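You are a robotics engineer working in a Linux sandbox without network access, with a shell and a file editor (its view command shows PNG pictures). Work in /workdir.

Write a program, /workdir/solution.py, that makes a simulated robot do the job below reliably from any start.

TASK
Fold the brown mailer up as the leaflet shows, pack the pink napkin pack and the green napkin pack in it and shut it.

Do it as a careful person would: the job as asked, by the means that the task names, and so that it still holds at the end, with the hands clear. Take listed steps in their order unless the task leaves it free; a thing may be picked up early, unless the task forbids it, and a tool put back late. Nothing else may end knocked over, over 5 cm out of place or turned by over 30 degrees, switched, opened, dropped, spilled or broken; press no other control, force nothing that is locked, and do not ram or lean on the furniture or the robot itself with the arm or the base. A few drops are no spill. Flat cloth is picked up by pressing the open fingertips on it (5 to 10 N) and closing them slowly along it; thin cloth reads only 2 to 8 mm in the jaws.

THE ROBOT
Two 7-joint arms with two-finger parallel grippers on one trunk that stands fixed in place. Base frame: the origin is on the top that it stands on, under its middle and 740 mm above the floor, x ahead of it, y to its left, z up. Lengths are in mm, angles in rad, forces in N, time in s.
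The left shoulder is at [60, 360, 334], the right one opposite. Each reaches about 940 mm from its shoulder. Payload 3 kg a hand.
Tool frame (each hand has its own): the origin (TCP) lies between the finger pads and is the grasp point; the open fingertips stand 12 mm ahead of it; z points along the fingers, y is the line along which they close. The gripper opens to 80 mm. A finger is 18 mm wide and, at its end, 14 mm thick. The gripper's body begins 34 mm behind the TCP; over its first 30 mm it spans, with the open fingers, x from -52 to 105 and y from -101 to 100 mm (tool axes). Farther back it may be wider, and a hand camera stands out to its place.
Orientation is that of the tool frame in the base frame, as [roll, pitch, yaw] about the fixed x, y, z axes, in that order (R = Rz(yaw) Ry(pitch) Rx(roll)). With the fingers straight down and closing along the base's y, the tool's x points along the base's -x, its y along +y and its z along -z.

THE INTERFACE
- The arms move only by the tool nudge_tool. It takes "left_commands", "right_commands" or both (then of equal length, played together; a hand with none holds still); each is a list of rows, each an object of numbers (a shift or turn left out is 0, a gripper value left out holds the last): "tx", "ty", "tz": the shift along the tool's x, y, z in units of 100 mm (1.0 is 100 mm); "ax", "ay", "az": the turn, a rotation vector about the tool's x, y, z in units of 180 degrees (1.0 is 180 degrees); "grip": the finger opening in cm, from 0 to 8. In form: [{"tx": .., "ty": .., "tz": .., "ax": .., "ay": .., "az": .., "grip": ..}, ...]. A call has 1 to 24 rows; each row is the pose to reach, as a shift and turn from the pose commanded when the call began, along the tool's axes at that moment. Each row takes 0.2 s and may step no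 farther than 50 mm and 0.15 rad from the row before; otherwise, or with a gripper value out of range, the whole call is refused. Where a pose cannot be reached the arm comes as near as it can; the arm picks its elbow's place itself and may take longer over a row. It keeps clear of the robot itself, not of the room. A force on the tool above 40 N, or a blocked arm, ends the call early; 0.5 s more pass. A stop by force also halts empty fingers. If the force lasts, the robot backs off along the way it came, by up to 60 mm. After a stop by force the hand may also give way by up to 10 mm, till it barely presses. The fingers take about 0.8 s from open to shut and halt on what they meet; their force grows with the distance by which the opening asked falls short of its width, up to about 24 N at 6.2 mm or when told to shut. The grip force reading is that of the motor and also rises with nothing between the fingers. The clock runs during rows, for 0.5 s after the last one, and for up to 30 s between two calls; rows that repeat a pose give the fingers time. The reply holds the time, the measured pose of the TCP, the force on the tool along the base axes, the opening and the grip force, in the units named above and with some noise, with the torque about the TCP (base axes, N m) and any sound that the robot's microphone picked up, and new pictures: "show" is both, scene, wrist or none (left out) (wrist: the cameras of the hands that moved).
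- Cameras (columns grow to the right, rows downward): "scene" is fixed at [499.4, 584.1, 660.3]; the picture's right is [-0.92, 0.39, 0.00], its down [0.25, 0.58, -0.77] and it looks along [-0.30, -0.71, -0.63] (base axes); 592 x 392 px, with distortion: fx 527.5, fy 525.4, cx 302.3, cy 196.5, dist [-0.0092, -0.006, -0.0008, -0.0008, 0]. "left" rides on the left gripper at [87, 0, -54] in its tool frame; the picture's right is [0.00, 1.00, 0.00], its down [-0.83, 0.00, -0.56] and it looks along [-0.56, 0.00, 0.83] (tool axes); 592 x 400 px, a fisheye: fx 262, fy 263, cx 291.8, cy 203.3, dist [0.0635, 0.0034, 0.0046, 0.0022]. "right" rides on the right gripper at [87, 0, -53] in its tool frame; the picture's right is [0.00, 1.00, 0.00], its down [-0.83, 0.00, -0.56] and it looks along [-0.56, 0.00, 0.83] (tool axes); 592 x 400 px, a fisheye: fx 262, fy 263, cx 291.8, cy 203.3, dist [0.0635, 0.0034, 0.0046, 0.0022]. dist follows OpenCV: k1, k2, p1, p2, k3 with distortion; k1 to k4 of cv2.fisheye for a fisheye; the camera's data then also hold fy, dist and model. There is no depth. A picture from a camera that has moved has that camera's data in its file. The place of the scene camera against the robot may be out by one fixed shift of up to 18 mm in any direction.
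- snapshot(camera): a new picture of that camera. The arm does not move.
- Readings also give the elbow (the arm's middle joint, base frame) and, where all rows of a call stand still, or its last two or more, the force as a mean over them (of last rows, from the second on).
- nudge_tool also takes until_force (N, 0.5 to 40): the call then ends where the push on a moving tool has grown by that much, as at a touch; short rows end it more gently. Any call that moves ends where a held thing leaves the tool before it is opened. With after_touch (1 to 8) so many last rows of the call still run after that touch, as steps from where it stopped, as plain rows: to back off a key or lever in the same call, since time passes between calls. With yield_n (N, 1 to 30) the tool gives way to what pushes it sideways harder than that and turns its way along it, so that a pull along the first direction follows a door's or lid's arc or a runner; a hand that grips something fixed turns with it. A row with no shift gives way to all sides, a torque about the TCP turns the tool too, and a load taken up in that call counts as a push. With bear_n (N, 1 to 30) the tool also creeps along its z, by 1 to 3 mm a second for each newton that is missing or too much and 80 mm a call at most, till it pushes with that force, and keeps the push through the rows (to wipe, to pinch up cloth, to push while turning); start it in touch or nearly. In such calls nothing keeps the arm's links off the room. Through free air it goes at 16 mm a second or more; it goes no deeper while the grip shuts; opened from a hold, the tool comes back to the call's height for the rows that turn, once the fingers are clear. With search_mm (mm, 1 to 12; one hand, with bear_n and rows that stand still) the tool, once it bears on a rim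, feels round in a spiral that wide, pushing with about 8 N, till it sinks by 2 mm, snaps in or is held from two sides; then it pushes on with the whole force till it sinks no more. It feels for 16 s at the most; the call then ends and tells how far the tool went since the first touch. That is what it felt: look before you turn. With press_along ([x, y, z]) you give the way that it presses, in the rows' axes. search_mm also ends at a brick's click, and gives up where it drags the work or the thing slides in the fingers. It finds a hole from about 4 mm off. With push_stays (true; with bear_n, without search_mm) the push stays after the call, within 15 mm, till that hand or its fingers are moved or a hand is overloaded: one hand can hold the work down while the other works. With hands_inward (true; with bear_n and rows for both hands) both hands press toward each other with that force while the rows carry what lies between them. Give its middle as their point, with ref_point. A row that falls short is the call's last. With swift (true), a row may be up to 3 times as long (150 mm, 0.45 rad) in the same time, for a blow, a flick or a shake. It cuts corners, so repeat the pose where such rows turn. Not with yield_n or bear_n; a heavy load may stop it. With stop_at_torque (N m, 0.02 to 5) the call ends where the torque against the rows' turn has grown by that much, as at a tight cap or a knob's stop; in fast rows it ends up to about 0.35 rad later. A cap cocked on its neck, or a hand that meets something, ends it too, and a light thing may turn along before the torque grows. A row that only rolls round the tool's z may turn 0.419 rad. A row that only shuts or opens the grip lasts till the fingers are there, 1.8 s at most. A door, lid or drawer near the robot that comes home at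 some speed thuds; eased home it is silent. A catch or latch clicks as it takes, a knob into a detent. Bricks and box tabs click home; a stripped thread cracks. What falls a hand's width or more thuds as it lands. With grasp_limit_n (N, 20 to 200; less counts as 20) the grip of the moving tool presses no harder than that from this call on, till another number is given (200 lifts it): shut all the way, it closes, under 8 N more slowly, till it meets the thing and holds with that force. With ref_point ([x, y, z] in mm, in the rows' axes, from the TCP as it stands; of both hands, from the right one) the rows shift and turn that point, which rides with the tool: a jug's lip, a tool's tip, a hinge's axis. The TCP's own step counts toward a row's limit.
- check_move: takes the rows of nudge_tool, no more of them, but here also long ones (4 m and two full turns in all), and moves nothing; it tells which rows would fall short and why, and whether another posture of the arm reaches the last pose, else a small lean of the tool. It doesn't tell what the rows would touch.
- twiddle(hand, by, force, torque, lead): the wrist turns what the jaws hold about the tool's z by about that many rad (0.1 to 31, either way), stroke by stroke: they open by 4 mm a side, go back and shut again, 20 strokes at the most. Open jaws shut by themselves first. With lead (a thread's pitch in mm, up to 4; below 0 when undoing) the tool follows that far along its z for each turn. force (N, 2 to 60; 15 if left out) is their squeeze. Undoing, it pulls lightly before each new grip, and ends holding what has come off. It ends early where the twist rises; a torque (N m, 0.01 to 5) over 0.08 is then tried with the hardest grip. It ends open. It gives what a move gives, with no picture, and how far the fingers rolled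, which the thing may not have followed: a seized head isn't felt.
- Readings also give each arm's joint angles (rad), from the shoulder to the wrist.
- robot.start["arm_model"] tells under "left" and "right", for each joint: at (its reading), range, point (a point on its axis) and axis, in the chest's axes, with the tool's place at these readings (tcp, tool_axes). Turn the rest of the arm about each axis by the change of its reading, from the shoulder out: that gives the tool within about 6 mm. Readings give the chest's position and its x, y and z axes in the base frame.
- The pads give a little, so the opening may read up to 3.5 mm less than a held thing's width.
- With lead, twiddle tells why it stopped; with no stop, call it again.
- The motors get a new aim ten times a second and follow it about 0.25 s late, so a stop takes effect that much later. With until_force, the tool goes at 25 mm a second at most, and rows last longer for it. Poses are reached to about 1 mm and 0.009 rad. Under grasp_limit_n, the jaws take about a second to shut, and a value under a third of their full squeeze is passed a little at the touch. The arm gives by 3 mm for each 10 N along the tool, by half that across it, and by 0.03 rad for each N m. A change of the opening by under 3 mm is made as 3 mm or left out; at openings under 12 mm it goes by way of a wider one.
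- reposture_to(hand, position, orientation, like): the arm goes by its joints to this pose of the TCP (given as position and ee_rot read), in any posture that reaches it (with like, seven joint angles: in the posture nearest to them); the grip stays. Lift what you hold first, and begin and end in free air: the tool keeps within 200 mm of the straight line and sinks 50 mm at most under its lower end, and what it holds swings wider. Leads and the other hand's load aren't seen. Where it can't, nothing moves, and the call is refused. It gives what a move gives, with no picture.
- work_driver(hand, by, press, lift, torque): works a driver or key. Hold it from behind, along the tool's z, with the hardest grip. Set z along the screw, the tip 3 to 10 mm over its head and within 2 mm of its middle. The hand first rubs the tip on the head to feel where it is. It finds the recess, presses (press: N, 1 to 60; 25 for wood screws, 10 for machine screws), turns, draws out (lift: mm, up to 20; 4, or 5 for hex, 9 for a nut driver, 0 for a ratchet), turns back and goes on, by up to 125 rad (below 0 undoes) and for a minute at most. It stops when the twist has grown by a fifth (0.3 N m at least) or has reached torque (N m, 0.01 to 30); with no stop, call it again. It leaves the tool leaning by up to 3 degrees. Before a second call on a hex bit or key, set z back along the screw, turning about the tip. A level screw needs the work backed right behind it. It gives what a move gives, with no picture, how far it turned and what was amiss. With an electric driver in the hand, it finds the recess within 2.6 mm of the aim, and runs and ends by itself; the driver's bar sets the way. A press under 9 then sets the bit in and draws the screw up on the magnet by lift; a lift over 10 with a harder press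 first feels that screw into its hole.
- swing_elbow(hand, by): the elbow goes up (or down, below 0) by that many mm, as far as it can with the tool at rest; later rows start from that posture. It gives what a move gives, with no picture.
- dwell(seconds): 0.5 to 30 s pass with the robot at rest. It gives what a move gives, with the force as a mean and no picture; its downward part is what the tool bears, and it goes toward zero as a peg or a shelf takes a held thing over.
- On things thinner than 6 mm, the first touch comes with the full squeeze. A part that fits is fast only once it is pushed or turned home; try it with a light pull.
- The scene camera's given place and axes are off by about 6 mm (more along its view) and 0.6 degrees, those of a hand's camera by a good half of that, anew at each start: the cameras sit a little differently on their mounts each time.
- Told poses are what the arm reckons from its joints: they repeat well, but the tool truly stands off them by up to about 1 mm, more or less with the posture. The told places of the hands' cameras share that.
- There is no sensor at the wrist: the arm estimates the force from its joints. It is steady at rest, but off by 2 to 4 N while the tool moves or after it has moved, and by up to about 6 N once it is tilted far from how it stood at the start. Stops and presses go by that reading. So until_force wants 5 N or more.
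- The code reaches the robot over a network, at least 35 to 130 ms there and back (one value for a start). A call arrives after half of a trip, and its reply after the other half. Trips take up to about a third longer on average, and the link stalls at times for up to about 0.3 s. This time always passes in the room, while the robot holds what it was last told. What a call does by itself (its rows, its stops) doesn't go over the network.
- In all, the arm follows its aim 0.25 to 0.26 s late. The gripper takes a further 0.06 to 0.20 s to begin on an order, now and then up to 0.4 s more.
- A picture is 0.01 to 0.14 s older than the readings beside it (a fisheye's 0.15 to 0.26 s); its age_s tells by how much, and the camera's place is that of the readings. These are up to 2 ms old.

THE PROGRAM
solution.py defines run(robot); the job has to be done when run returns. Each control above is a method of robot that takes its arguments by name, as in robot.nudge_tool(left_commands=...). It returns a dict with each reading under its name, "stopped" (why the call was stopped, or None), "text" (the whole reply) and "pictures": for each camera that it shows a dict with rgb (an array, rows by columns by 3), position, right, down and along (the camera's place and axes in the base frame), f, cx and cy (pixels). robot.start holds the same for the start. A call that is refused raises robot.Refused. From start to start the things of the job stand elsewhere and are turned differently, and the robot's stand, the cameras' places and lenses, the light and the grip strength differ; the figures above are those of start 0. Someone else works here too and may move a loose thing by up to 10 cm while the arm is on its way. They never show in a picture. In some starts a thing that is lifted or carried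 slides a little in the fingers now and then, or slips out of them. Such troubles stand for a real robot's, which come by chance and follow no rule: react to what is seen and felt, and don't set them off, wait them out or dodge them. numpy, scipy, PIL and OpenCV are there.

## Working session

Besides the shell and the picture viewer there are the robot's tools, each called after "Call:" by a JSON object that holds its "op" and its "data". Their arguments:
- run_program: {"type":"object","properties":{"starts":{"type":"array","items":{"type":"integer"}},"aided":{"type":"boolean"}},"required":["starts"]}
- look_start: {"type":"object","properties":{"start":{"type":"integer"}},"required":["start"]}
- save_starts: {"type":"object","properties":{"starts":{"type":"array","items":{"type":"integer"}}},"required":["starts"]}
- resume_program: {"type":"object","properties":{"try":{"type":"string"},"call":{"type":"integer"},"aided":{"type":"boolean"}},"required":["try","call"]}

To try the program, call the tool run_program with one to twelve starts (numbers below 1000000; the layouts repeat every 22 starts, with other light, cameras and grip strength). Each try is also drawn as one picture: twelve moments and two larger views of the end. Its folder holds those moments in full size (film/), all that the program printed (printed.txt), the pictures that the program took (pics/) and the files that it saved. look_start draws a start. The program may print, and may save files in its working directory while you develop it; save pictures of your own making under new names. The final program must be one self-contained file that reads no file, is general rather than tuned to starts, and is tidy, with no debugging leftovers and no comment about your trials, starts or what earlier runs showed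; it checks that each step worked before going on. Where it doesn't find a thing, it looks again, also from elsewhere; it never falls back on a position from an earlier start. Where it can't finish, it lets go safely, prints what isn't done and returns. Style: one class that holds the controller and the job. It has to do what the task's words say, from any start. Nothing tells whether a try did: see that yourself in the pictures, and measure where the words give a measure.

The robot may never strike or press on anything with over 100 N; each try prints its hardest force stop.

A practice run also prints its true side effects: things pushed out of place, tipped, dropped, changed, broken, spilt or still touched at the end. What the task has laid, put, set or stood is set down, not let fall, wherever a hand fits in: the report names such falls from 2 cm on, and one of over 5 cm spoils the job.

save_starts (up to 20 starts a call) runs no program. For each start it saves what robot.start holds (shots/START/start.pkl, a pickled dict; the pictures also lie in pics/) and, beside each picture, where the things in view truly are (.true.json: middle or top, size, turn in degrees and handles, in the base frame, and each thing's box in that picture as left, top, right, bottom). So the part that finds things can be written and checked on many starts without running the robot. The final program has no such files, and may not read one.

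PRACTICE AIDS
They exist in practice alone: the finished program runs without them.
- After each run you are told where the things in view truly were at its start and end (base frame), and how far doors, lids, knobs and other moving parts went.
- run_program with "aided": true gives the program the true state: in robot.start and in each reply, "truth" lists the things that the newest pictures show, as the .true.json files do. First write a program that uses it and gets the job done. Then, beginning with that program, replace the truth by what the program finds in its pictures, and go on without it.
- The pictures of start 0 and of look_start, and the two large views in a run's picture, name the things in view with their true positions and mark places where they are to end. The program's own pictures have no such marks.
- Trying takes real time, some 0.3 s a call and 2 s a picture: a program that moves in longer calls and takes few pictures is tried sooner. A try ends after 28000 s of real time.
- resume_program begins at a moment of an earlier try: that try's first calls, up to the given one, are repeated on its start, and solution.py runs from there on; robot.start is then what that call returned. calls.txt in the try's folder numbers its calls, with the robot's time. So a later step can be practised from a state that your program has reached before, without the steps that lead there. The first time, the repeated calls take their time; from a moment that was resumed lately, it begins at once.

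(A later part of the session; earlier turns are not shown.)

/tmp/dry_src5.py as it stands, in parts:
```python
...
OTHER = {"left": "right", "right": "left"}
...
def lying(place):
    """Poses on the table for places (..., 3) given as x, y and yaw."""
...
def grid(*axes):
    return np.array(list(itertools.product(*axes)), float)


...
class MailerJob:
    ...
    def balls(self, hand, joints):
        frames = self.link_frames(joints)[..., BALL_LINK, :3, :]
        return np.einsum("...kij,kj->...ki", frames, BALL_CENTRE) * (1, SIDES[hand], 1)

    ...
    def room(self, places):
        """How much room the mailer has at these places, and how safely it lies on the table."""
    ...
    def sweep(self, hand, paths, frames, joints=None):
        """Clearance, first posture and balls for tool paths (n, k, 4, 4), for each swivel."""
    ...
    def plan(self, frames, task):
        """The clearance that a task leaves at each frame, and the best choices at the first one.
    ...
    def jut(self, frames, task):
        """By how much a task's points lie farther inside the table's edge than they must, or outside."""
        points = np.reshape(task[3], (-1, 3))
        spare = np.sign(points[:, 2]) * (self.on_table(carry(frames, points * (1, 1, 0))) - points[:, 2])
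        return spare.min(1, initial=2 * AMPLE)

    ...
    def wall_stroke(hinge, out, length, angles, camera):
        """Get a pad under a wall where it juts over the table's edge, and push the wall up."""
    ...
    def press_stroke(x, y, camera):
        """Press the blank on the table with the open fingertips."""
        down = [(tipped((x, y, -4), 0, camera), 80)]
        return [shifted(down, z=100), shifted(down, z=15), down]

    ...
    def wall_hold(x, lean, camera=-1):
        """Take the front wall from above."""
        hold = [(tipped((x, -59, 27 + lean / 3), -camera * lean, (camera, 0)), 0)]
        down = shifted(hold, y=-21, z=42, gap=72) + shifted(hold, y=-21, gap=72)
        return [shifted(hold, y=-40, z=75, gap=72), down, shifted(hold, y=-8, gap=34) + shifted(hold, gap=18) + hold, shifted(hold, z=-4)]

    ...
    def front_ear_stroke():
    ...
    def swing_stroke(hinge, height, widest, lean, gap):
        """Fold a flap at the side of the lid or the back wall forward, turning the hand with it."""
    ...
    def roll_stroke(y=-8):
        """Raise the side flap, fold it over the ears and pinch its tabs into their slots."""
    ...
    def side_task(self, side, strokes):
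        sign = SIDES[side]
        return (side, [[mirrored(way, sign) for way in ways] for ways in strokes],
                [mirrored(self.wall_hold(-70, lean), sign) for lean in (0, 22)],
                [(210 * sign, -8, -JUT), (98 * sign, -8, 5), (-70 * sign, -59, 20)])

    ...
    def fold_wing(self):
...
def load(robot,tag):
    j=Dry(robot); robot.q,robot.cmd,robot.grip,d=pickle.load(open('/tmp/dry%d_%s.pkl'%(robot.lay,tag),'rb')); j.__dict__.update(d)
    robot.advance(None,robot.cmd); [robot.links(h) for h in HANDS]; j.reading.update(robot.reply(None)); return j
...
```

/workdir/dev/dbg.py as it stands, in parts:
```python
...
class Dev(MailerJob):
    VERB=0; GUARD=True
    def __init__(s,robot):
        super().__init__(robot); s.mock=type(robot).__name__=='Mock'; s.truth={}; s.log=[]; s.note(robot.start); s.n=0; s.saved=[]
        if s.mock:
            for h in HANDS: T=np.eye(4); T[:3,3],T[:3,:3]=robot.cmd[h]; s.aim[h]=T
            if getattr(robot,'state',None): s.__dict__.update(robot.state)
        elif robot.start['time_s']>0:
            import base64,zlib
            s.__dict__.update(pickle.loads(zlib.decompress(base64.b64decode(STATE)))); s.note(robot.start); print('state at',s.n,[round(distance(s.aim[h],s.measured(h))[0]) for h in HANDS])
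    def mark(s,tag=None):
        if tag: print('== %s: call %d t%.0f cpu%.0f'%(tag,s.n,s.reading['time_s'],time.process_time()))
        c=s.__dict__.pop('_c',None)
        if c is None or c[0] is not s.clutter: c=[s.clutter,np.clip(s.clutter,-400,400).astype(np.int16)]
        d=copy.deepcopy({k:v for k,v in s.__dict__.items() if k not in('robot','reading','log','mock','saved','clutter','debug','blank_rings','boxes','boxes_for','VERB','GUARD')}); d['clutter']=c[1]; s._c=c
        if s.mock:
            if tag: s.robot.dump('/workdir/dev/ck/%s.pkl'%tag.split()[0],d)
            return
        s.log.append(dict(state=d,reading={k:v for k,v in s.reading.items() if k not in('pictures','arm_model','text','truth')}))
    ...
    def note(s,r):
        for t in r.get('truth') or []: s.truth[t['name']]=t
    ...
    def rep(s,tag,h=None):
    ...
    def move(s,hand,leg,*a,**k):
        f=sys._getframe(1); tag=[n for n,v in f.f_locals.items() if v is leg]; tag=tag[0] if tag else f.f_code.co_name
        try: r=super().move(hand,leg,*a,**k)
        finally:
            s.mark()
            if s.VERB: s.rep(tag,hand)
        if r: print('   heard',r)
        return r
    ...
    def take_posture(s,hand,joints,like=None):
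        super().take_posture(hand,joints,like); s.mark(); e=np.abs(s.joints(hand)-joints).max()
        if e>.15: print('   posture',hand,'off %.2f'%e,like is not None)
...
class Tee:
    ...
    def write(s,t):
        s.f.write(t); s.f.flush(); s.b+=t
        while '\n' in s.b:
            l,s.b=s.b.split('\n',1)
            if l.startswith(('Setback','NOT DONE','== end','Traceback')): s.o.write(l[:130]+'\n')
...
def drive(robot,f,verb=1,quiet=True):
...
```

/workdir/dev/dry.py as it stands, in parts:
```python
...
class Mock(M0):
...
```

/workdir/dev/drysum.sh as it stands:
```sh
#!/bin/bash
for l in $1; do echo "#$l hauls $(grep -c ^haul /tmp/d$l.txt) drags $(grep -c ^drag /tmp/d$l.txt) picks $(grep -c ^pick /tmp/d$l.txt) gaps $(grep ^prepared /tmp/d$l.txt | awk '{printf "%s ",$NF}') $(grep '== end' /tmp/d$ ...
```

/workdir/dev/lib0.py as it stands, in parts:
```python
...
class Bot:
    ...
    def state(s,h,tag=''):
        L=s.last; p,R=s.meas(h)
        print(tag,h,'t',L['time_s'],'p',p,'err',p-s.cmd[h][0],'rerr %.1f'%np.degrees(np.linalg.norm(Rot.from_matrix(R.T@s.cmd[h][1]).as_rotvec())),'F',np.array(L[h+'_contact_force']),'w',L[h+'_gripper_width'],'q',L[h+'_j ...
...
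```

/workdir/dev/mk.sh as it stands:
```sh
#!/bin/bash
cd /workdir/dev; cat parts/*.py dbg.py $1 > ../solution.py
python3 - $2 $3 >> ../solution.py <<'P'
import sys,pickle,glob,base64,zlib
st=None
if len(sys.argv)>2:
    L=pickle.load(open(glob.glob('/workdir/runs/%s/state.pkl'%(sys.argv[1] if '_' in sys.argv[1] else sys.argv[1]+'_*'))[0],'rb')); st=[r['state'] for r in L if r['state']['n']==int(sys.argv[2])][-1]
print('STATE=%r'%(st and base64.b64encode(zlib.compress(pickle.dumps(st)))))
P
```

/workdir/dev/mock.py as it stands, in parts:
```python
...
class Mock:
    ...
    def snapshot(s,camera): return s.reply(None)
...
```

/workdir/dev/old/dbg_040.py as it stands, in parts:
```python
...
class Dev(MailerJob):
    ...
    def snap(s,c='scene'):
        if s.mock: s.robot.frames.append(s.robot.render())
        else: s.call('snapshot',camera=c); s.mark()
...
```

View /workdir/v/a.png

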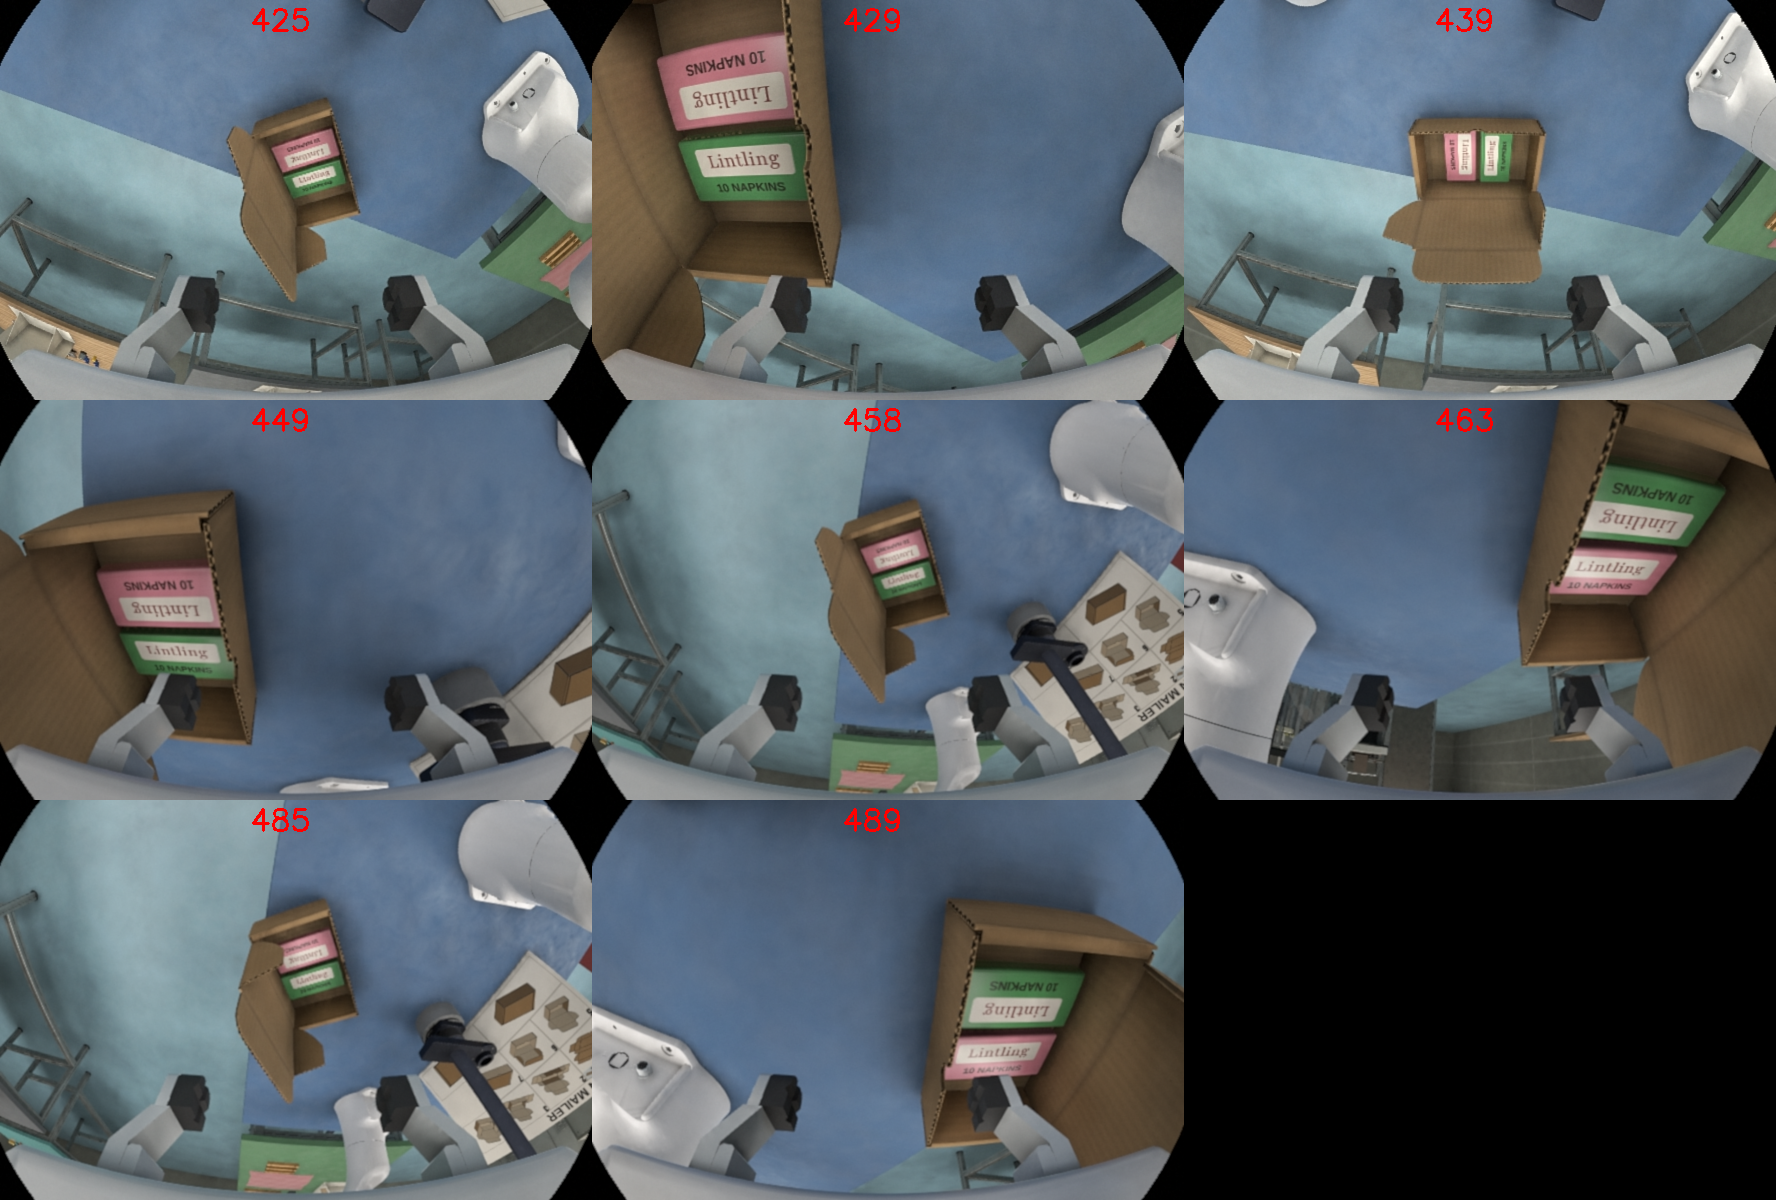

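```bash
cd /workdir/dev; python3 - <<'P'
s=open('dbg.py').read()
s=s.replace("    VERB=0; GUARD=True\n","    VERB=0; GUARD=True; SNAP=False\n    def snap(s):\n        if s.SNAP: s.note(s.robot.snapshot(camera='scene')); s.n+=1\n")
s=s.replace("            s.mark()\n            if s.VERB: s.rep(tag,hand)","            s.snap(); s.mark()\n            if s.VERB: s.rep(tag,hand)")
s=s.replace("super().take_posture(hand,joints,like); s.mark();","super().take_posture(hand,joints,like); s.snap(); s.SNAP and s.rep('posture',hand); s.mark();")
s=s.replace("'VERB','GUARD')","'VERB','GUARD','SNAP')")
open('dbg.py','w').write(s)
P
cat > x9.py <<'P'
def go(j):
    j.SNAP=True
    j.fold_wing()
def run(robot): drive(robot,go,verb=1,quiet=False)
P
./mk.sh x9.py 046_start0 458; ./drysum.sh "$(seq 1 21)"
```

```text
#1 hauls 0 drags 0 picks 0 gaps   call 48 t90 cpu4
Setback (laying the green pack aside): no arm can lay the green pack aside.
NOT DONE laying the green pack aside did not work
#2 hauls 0 drags 1 picks 2 gaps   call 78 t154 cpu4
      !! {'left_l6_0|right_l6_0': 6.0}
      !! {'left_l6_0|right_l6_0': -1.0}
NOT DONE the right arm finds no free way
#3 hauls 0 drags 32 picks 1 gaps   call 272 t521 cpu24
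Setback (raising the front wall): the blank does not slide to the table's edge.
NOT DONE raising the front wall did not work
#4 hauls 4 drags 1 picks 5 gaps 30 21 19 27 26 13 14 31   call 412 t977 cpu58
#5 hauls 4 drags 1 picks 4 gaps 33 12 13 24 23 11 14 27   call 413 t995 cpu58
      !! {'left q7': -3.65}
      !! {'right q7': -3.65}
#6 hauls 0 drags 0 picks 0 gaps  
#7 hauls 0 drags 0 picks 0 gaps  
#8 hauls  drags  picks  gaps  
#9 hauls  drags  picks  gaps  
#10 hauls  drags  picks  gaps  
#11 hauls  drags  picks  gaps  
#12 hauls  drags  picks  gaps  
#13 hauls 0 drags 0 picks 1 gaps   call 61 t112 cpu4
Setback (laying the green pack aside): no arm can lay the green pack aside.
NOT DONE laying the green pack aside did not work
#14 hauls  drags  picks  gaps  
#15 hauls  drags  picks  gaps  
#16 hauls  drags  picks  gaps  
#17 hauls  drags  picks  gaps  
#18 hauls  drags  picks  gaps  
#19 hauls  drags  picks  gaps  
#20 hauls  drags  picks  gaps  
#21 hauls  drags  picks  gaps  grep: /tmp/d8.txt: No such file or directory
grep: /tmp/d8.txt: No such file or directory
grep: /tmp/d8.txt: No such file or directory
grep: /tmp/d8.txt: No such file or directory
grep: /tmp/d8.txt: No such file or directory
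grep: /tmp/d8.txt: No such file or directory
grep: /tmp/d9.txt: No such file or directory
grep: /tmp/d9.txt: No such file or directory
grep: /tmp/d9.txt: No such file or directory
grep: /tmp/d9.txt: No such file or directory
grep: /tmp/d9.txt: No such file or directory
grep: /tmp/d9.txt: No such file or directory
grep: /tmp/d10.txt: No such file or directory
grep: /tmp/d10.txt: No such file or directory
grep: /tmp/d10.txt: No such file or directory
grep: /tmp/d10.txt: No such file or directory
grep: /tmp/d10.txt: No such file or directory
grep: /tmp/d10.txt: No such file or directory
grep: /tmp/d11.txt: No such file or directory
grep: /tmp/d11.txt: No such file or directory
grep: /tmp/d11.txt: No such file or directory
grep: /tmp/d11.txt: No such file or directory
grep: /tmp/d11.txt: No such file or directory
grep: /tmp/d11.txt: No such file or directory
grep: /tmp/d12.txt: No such file or directory
grep: /tmp/d12.txt: No such file or directory
grep: /tmp/d12.txt: No such file or directory
grep: /tmp/d12.txt: No such file or directory
grep: /tmp/d12.txt: No such file or directory
grep: /tmp/d12.txt: No such file or directory
grep: /tmp/d14.txt: No such file or directory
grep: /tmp/d14.txt: No such file or directory
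grep: /tmp/d14.txt: No such file or directory
grep: /tmp/d14.txt: No such file or directory
grep: /tmp/d14.txt: No such file or directory
grep: /tmp/d14.txt: No such file or directory
grep: /tmp/d15.txt: No such file or directory
grep: /tmp/d15.txt: No such file or directory
grep: /tmp/d15.txt: No such file or directory
grep: /tmp/d15.txt: No such file or directory
grep: /tmp/d15.txt: No such file or directory
grep: /tmp/d15.txt: No such file or directory
grep: /tmp/d16.txt: No such file or directory
grep: /tmp/d16.txt: No such file or directory
grep: /tmp/d16.txt: No such file or directory
grep: /tmp/d16.txt: No such file or directory
grep: /tmp/d16.txt: No such file or directory
grep: /tmp/d16.txt: No such file or directory
grep: /tmp/d17.txt: No such file or directory
grep: /tmp/d17.txt: No such file or directory
grep: /tmp/d17.txt: No such file or directory
grep: /tmp/d17.txt: No such file or directory
grep: /tmp/d17.txt: No such file or directory
grep: /tmp/d17.txt: No such file or directory
grep: /tmp/d18.txt: No such file or directory
grep: /tmp/d18.txt: No such file or directory
grep: /tmp/d18.txt: No such file or directory
grep: /tmp/d18.txt: No such file or directory
grep: /tmp/d18.txt: No such file or directory
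grep: /tmp/d18.txt: No such file or directory
grep: /tmp/d19.txt: No such file or directory
grep: /tmp/d19.txt: No such file or directory
grep: /tmp/d19.txt: No such file or directory
grep: /tmp/d19.txt: No such file or directory
grep: /tmp/d19.txt: No such file or directory
grep: /tmp/d19.txt: No such file or directory
grep: /tmp/d20.txt: No such file or directory
grep: /tmp/d20.txt: No such file or directory
grep: /tmp/d20.txt: No such file or directory
grep: /tmp/d20.txt: No such file or directory
grep: /tmp/d20.txt: No such file or directory
grep: /tmp/d20.txt: No such file or directory
grep: /tmp/d21.txt: No such file or directory
grep: /tmp/d21.txt: No such file or directory
grep: /tmp/d21.txt: No such file or directory
grep: /tmp/d21.txt: No such file or directory
grep: /tmp/d21.txt: No such file or directory
grep: /tmp/d21.txt: No such file or directory
```

Call:
{"op": "resume_program", "data": {"try": "046_start0", "call": 458, "aided": true}}

```text
start 0: the program ran to its end; ended at 1061 s after 42 calls; force stops 0; side effects: none; picture: runs/047_start0/film.png
truly, at the start (base frame, mm): brown mailer middle [261.0, -123.0, 2.0], turned 129.0 degrees; pink napkin pack middle [261.0, -488.0, 8.0], turned -128.0 degrees; brown mailer inside top [258.0, -126.0, 3.0], turned 129.0 degrees; green napkin pack middle [152.0, 217.0, 8.0], turned -92.0 degrees; brown mailer left front ear middle [405.0, -163.0, 2.0], turned to -0.0 degrees (shut 90.0, open 0.0); brown mailer front wall middle [330.0, -68.0, 2.0], turned to 0.0 degrees (shut 90.0, open 0.0); brown mailer left wall top middle [362.0, -249.0, 2.0], turned to 0.0 degrees (shut 90.0, open 0.0); brown mailer left outer wall middle [342.0, -223.0, 2.0], turned to -0.0 degrees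 (shut 90.0, open 0.0); brown mailer left inner wall middle [382.0, -274.0, 2.0], turned to 0.0 degrees (shut 90.0, open 0.0); brown mailer right front ear middle [253.0, 26.0, 2.0], turned to -0.0 degrees (shut 90.0, open 0.0)
truly, at the end (base frame, mm): brown mailer middle [316.0, -81.0, 2.0], turned -60.0 degrees; pink napkin pack middle [331.0, -105.0, 11.0], turned 30.0 degrees; brown mailer inside top [320.0, -79.0, 3.0], turned -60.0 degrees; green napkin pack middle [302.0, -52.0, 11.0], turned -149.0 degrees; brown mailer front wall middle [265.0, -111.0, 31.0], turned to 90.0 degrees (shut 90.0, open 0.0); brown mailer left front ear middle [240.0, -16.0, 30.0], turned to 89.5 degrees (shut 90.0, open 0.0); brown mailer left wall top middle [268.0, 1.0, 60.0], turned to 92.6 degrees (shut 90.0, open 0.0); brown mailer left inner wall middle [270.0, -2.0, 31.0], turned to 86.7 degrees (shut 90.0, open 0.0); brown mailer left outer wall middle [266.0, 4.0, 31.0], turned to 89.5 degrees (shut 90.0, open 0.0); brown mailer right wall top middle [364.0, -163.0, 61.0], turned to 88.6 degrees (shut 90.0, open 0.0); brown mailer left lid wing middle [302.0, 18.0, 119.0], turned to 74.6 degrees (shut 90.0, open 0.0); brown mailer lid middle [367.0, -51.0, 118.0], turned to 1.0 degrees (shut 90.0, open 0.0); brown mailer right inner wall middle [362.0, -160.0, 32.0], turned to 90.7 degrees (shut 90.0, open 0.0); brown mailer right lid wing middle [393.0, -137.0, 119.0], turned to 90.3 degrees (shut 90.0, open 0.0); brown mailer right outer wall middle [366.0, -166.0, 31.0], turned to 89.5 degrees (shut 90.0, open 0.0); brown mailer tuck flap middle [367.0, -51.0, 201.0], turned to 0.5 degrees (shut 90.0, open 0.0)
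truly, parts that move: brown mailer left front ear turns from 90 (shut) to 0 (open) degrees: -0 at the start, -1.3 to 150.6 on the way, 89.5 at the end; brown mailer front wall turns from 90 (shut) to 0 (open) degrees: 0 at the start, 0 to 90.4 on the way, 90 at the end; brown mailer left wall top turns from 90 (shut) to 0 (open) degrees: 0 at the start, -0.5 to 97.8 on the way, 92.6 at the end; brown mailer left outer wall turns from 90 (shut) to 0 (open) degrees: -0 at the start, -1.8 to 90.4 on the way, 89.5 at the end; brown mailer left inner wall turns from 90 (shut) to 0 (open) degrees: 0 at the start, 0 to 102 on the way, 86.7 at the end; brown mailer right front ear turns from 90 (shut) to 0 (open) degrees: -0 at the start, -1.3 to 148.8 on the way, 89.5 at the end; brown mailer back wall turns from 90 (shut) to 0 (open) degrees: -0 at the start, -2.1 to 148.7 on the way, 89.2 at the end; brown mailer right outer wall turns from 90 (shut) to 0 (open) degrees: 0 at the start, 0 to 90.4 on the way, 89.5 at the end
state at 458 [1, 0]
prepared right [314.9 -79.2 -60. ] gap 18
460 posture M+3-0-0  |l F-0,-1,1 w71.8
462 posture M+3-0-0  |l F-0,1,0 w71.8
464 posture M+3-0-0  |l F0,1,1 w71.8
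466 posture M+3-0-0  |l F1,1,1 w71.8
  468 glance [ 0.4  0.4 -0.4] 0.059 0.060 true [ 1.1 -2.8 -0. ]
470 take_wall M+3-0-0  |l F-2,-0,1 w71.8
472 hold M+2+0-0  |l F-0,1,-0 w2.9
474 grip M+2+0-0  |l F-2,1,-1 w2.9
476 fold_wing M+3-0-0  |l F-4,1,8 w2.9 e4
478 posture M+3-0-0  |r F-1,0,0 w71.8
480 posture M+3-0-0  |r F-1,0,-0 w71.8
   posture right off 0.17 False
482 posture M+3-0-0  |r F-0,1,2 w71.8
484 fold_flap M+3-0-0  |r F1,1,2 w79.7
487 fold M+2+0+1 bw=91 ld=-2 rw=156 |r F1,-1,0 w79.4
490 away M+2+0+1 bw=89 rw=90 |r F-1,-0,-1 w79.7
492 posture M+2+0+1 ld=1 |r F-2,0,1 w79.7
494 posture M+2+0+1  |r F-1,1,-1 w79.7
496 posture M+2+0+1  |r F-0,1,1 w79.7
498 leave_wall M+2+0-0  |l F-1,0,1 w71.9
500 leave_wall M+2+0-0 lw=75 |l F0,0,1 w71.9
== end: call 500 t1061 cpu2
```

```bash
cd /workdir/runs; python3 - <<'P'
import pickle,numpy as np,sys
np.set_printoptions(precision=2,suppress=True,linewidth=160)
ns={}; import glob
exec(''.join(open(f).read() for f in sorted(glob.glob('/workdir/dev/parts/*.py'))),ns)
J=ns['MailerJob']
L=pickle.load(open('/workdir/runs/046_start0/state.pkl','rb'))
for r in L:
    s=r['state']
    if s['n'] in (407,467,513,545):
        Mi=np.linalg.inv(ns['lying'](s['place']))
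        h=min(('left','right'),key=lambda h:s['aim'][h][2,3]); A=Mi@s['aim'][h]
        print(s['n'],h,A[:3,3],A[:3,2],A[:3,0])
        b=ns['carry'](Mi,J.balls(J,h,np.array(r['reading'][h+'_joint angles'])))
        for i in range(19,29): print('    ',ns['BALLS'][i,[0,4]],b[i].round())
P
sleep 200; cd ../dev; ./drysum.sh "$(seq 6 16)" 2>/dev/null
```

```text
407 right [  9.5  -59.    41.46] [-0.37 -0.   -0.93] [ 0.93  0.   -0.37]
     [ 5. 38.] [221. -68. 256.]
     [ 5. 54.] [190. -37. 196.]
     [ 5. 50.] [210. -56. 193.]
     [ 6. 57.] [137.  12. 217.]
     [ 6. 54.] [120. -25. 240.]
     [ 6. 50.] [ 82. -58. 223.]
     [ 6. 51.] [105. -58. 279.]
     [ 7. 49.] [ 58. -59. 165.]
     [ 7. 24.] [ 56.  19. 159.]
     [ 8. 38.] [ 36. -59. 110.]
467 left [ -9.5  -59.    41.46] [ 0.37  0.   -0.93] [-0.93 -0.   -0.37]
     [ 5. 38.] [-210. -109.  259.]
     [ 5. 54.] [-190.  -78.  195.]
     [ 5. 50.] [-202. -103.  195.]
     [ 6. 57.] [-157.  -12.  208.]
     [ 6. 54.] [-129.  -37.  236.]
     [ 6. 50.] [-82. -58. 223.]
     [ 6. 51.] [-104.  -58.  278.]
     [ 7. 49.] [-58. -58. 164.]
     [ 7. 24.] [-56.  20. 159.]
     [ 8. 38.] [-36. -58. 109.]
513 right [ 45. -59.  35.] [-0. -0. -1.] [-1. -0. -0.]
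     [ 5. 38.] [175. -85. 315.]
     [ 5. 54.] [157. -67. 245.]
     [ 5. 50.] [173. -89. 250.]
     [ 6. 57.] [115.  -5. 245.]
     [ 6. 54.] [ 81. -34. 260.]
     [ 6. 50.] [ 45. -59. 230.]
     [ 6. 51.] [ 45. -59. 290.]
     [ 7. 49.] [ 45. -59. 167.]
     [ 7. 24.] [  45. -137.  161.]
     [ 8. 38.] [ 45. -59. 108.]
545 left [-22.49 -59.    38.74] [ 0.21  0.   -0.98] [0.98 0.   0.21]
     [ 5. 38.] [   1. -162.  331.]
     [ 5. 54.] [  -8. -154.  258.]
     [ 5. 50.] [  17. -158.  268.]
     [ 6. 57.] [ -81. -145.  242.]
     [ 6. 54.] [ -74. -102.  259.]
     [ 6. 50.] [-63. -58. 230.]
     [ 6. 51.] [-76. -58. 289.]
     [ 7. 49.] [-50. -58. 169.]
     [ 7. 24.] [ -49. -136.  163.]
     [ 8. 38.] [-37. -58. 111.]
#6 hauls 4 drags 1 picks 4 gaps 32 11 7 19 19 11 14 21   call 383 t911 cpu59
      !! {'left_l6_0|right_l6_0': 1.0}
      !! {'right q4': 3.03}
      !! {'right q4': 3.02}
#7 hauls 4 drags 1 picks 4 gaps 33 16 14 27 27 11 14 27   call 403 t967 cpu59
      !! {'left q7': -3.65}
#8 hauls 1 drags 2 picks 1 gaps 19   call 138 t302 cpu115
Setback (rolling the side walls): there is no place where the arms can do the next step.
NOT DONE rolling the side walls did not work
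#9 hauls 0 drags 1 picks 2 gaps   call 80 t160 cpu4
      !! {'left q7': 2.07, 'left_l5_0|right_l5_0': 5.0}
      !! {'left q7': 2.07, 'left_l5_0|right_l5_0': 1.0, 'left_l6_0|right_l6_0': 2.0}
      !! {'left q7': 2.07, 'left_l5_0|right_l5_0': 6.0}
NOT DONE the right arm finds no free way
#10 hauls 6 drags 1 picks 4 gaps 25 5 5 17 14 5 12 14   call 452 t1032 cpu109
      !! {'left_palm|right_block': -14.0, 'left_palm|right_l7_0': -2.0}
      !! {'left_palm|right_block': -8.0, 'left_palm|right_l7_0': 5.0}
      !! {'left_palm|right_block': 1.0}
      !! {'left_block|right_palm': -14.0, 'left_l7_0|right_palm': -2.0}
#11 hauls 0 drags 0 picks 0 gaps   call 46 t87 cpu4
Setback (laying the pink pack aside): no arm can lay the pink pack aside.
NOT DONE laying the pink pack aside did not work
#12 hauls 0 drags 32 picks 1 gaps   call 306 t558 cpu26
Setback (raising the front wall): the blank does not slide to the table's edge.
NOT DONE raising the front wall did not work
#13 hauls 0 drags 0 picks 1 gaps   call 61 t112 cpu4
Setback (laying the green pack aside): no arm can lay the green pack aside.
NOT DONE laying the green pack aside did not work
#14 hauls 4 drags 2 picks 8 gaps 28 5 5 27 16 14 16 16 15 14   call 386 t818 cpu54
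      !! {'right_palm|post1': -5.0}
      !! {'right_palm|post1': -3.0}
      !! {'left_palm|right_block': -14.0, 'left_palm|right_l7_0': -2.0}
      !! {'left_palm|right_block': -8.0, 'left_palm|right_l7_0': 5.0}
#15 hauls 4 drags 2 picks 3 gaps 24 10 10 21 21 11 14 23   call 397 t982 cpu63
      !! {'right q7': -3.65}
#16 hauls 0 drags 32 picks 1 gaps   call 613 t1016 cpu26
Setback (raising the front wall): the blank does not slide to the table's edge.
NOT DONE raising the front wall did not work
```

```bash
cd /workdir/dev; ./drysum.sh "$(seq 17 21)" 2>/dev/null; cat > dl.py <<'P'
import sys,glob,time,numpy as np,pickle
from dry import *
src=''.join(open(f).read() for f in sorted(glob.glob('/workdir/dev/parts/*.py')))+open('/workdir/dev/dbg.py').read()+open('/workdir/dev/dryjob.py').read()
open('/tmp/dl_src.py','w').write(src); exec(compile(src,'/tmp/dl_src.py','exec'),globals())
def at(lay,tag): return load(Mock(lay,warn=6),tag)
P
cat > t7.py <<'P'
from dl import *
j=at(8,'rtsw'); print(j.place,j.table)
S={'front':[j.front_ear_stroke()],'back':[j.swing_stroke(94.8,28,150,27,g) for g in (80,30)],'flap':[j.wall_stroke((98.2,-8),(1,0),121,(-8,70),1)],'roll':[j.roll_stroke()]}
P=grid(range(110,300,15),range(-260,261,30),range(-180,180,15)); room=j.room(P); print(len(P),(room>-5).sum())
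for names in (['front','back'],['flap'],['roll']):
    t=j.side_task('right',[S[n] for n in names])
    if 'flap' not in names: t=t[:3]+(t[3][1:] if 'roll' in names else t[3][2:],)
    ok=(room>-5)&(j.jut(lying(P),t)>0); Q=P[ok]
    g=np.max([j.sweep('left',lying(Q)[:,None]@w[-1][-1][0],lying(Q)[:,None])[0] for w in t[2]],(0,2)); Q=Q[g>0]
    g2=np.max([j.sweep('right',lying(Q)[:,None]@w[1][-1][0],lying(Q)[:,None])[0] for w in t[1][0]],(0,2)); Q=Q[g2>0]
    print(names,ok.sum(),(g>0).sum(),len(Q))
    Q=Q[::max(1,len(Q)//300)]
    v=np.concatenate([j.plan(lying(Q[i:i+48]),t)[0] for i in range(0,len(Q),48)])
    for i in np.argsort(-v)[:6]: print('   ',Q[i],v[i].round(),j.room(Q[i][None]).round())
P
time python3 t7.py
```

```text
#17 hauls 4 drags 1 picks 4 gaps 29 21 20 27 27 9 14 32   call 398 t938 cpu93
      !! {'left q7': -3.65}
#18 hauls 5 drags 2 picks 4 gaps 32 24 19 27 26 14 14 32   call 418 t986 cpu94
#19 hauls 0 drags 4 picks 0 gaps   call 25 t51 cpu4
Setback (raising the front wall): no arm reaches the place.
NOT DONE raising the front wall did not work
#20 hauls 0 drags 4 picks 0 gaps   call 22 t49 cpu4
Setback (raising the front wall): no arm reaches the place.
NOT DONE raising the front wall did not work
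#21 hauls 0 drags 0 picks 0 gaps   call 48 t94 cpu4
Setback (laying the pink pack aside): no arm can lay the pink pack aside.
NOT DONE laying the pink pack aside did not work
[216.2 120.3 270.8] [[  1.   0. 298.]
 [ -1.   0. 440.]
 [  0.   1. 842.]
 [  0.  -1. 444.]]
5616 3572
['front', 'back'] 2619 1912 1186
    [290. 100.  15.] 15.0 [-2.]
    [290.  40.  15.] 12.0 [-2.]
    [275.  70.   0.] 9.0 [13.]
    [290. -50.  15.] 7.0 [-2.]
    [275. 130. -15.] 5.0 [8.]
    [245.  70. -30.] 5.0 [33.]
['flap'] 399 242 195
    [ 230. -200.  -60.] 10.0 [41.]
    [ 230. -260.  -60.] 10.0 [20.]
    [ 230. -230.  -60.] 10.0 [35.]
    [ 170. -170.  -30.] 10.0 [34.]
    [ 170. -140.  -30.] 8.0 [32.]
    [ 170. -140.  -15.] 8.0 [7.]
['roll'] 1953 1362 608
    [200. 100. -15.] 0.0 [31.]
    [200. 130. -15.] 0.0 [24.]
    [245. -80. -60.] -4.0 [26.]
    [185. 160.   0.] -4.0 [29.]
    [260. -80. -75.] -5.0 [9.]
    [245. -20. -75.] -7.0 [24.]
real	0m27.296s
user	0m27.080s
sys	0m0.764s
```

```bash
cd /workdir/dev; cat > t7.py <<'P'
from dl import *
j=at(8,'rtsw'); j.packs={}
S={'front':[j.front_ear_stroke()],'back':[j.swing_stroke(94.8,28,150,27,g) for g in (80,30)],'flap':[j.wall_stroke((98.2,-8),(1,0),121,(-8,70),1)],'roll':[j.roll_stroke()]}
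P=grid(range(110,300,15),range(-260,261,30),range(-180,180,15)); room=j.room(P); print(len(P),(room>-5).sum())
H={'wall':[j.wall_hold(-70,l) for l in (0,22)],'wall+':[j.wall_hold(-70,l,1) for l in (0,22)],'press':[j.press_stroke(-195,0,(-1,0))]}
def best(hand,names,hold):
    t=j.side_task('right',[S[n] for n in names]); t=(hand,t[1],H[hold],t[3] if 'flap' in names else t[3][1:] if 'roll' in names else t[3][2:])
    if hold=='press': t=t[:3]+(t[3][:-1]+[(-195,-47,3),(-195,47,3)],)
    ok=(room>-5)&(j.jut(lying(P),t)>0); Q=P[ok]
    g=np.max([j.sweep(OTHER[hand],lying(Q)[:,None]@w[-1][-1][0],lying(Q)[:,None])[0] for w in t[2]],(0,2)); Q=Q[g>0]
    if len(Q): g2=np.max([j.sweep(hand,lying(Q)[:,None]@w[1][-1][0],lying(Q)[:,None])[0] for w in t[1][0]],(0,2)); Q=Q[g2>0]
    if not len(Q): print(hand,names,hold,'none'); return
    Q=Q[np.random.permutation(len(Q))[:400]]
    v=np.concatenate([j.plan(lying(Q[i:i+48]),t)[0] for i in range(0,len(Q),48)])
    print(hand,names,hold,len(Q),(v>0).sum(),*['%s%.0f'%(Q[i].astype(int),v[i]) for i in np.argsort(-v)[:4]])
if __name__=='__main__':
  hand=sys.argv[1]
  for hold in H:
    for names in (['front','back'],['flap'],['roll']): best(hand,names,hold)
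P
python3 t7.py left > /tmp/a.txt & python3 t7.py right; wait; cat /tmp/a.txt
```

```text
5616 3572
right ['front', 'back'] wall 400 18 [ 290 -110    0]7 [290 -50  15]7 [230 130 -15]5 [260  70 -45]5
right ['flap'] wall 195 36 [ 230 -230  -60]10 [ 230 -200  -60]10 [ 230 -260  -60]10 [ 170 -170  -30]10
right ['roll'] wall 400 5 [260  10 -75]8 [260 -20 -75]7 [260  40 -75]5 [200 100 -15]0
right ['front', 'back'] wall+ 400 36 [290 100   0]21 [290  70   0]20 [290  70  15]20 [275  40   0]19
right ['flap'] wall+ 205 51 [ 230 -200  -60]10 [ 230 -230  -60]10 [ 230 -260  -60]10 [ 230 -170  -60]10
right ['roll'] wall+ 400 8 [260  10 -75]8 [260 -20 -75]7 [215  70 -60]5 [260  40 -75]5
right ['front', 'back'] press 400 3 [245 -80  30]4 [ 260 -110   15]2 [ 260 -110   30]0 [215 -80  45]-3
right ['flap'] press 57 6 [ 245 -260  -60]6 [ 245 -230  -60]6 [ 230 -260  -60]4 [230 -20  60]3
right ['roll'] press 273 0 [215 -80  45]-2 [260 -80 -75]-6 [200 -80  45]-7 [245 -80 -60]-10
5616 3572
left ['front', 'back'] wall 400 6 [245 -80  60]16 [290 190  15]13 [215 -80  75]5 [245 -50  60]4
left ['flap'] wall 128 51 [185 130  45]21 [185 100  45]21 [185 220  45]21 [185 160  45]21
left ['roll'] wall 400 0 [215 160 -45]-2 [ 215 -260   90]-6 [245 160 -60]-15 [200 190 -45]-16
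left ['front', 'back'] wall+ 400 0 [260 -80  60]-2 [245 -50  60]-2 [260 -20  60]-5 [290 130  30]-6
left ['flap'] wall+ 161 58 [170 220  30]23 [185 160  45]21 [185 130  45]21 [185 190  45]21
left ['roll'] wall+ 400 0 [215 160 -45]-2 [170 100 -75]-3 [185 100 -75]-4 [ 215 -260   90]-6
left ['front', 'back'] press 400 4 [245 100 -30]6 [215  40 -45]3 [215  70 -45]3 [245  70 -30]1
left ['flap'] press 39 3 [215  70 -45]5 [215  40 -45]3 [230 250  60]2 [200  70 -45]-2
left ['roll'] press 361 3 [215  70 -45]5 [215  40 -45]3 [170  10 -60]2 [200  70 -45]-2
```

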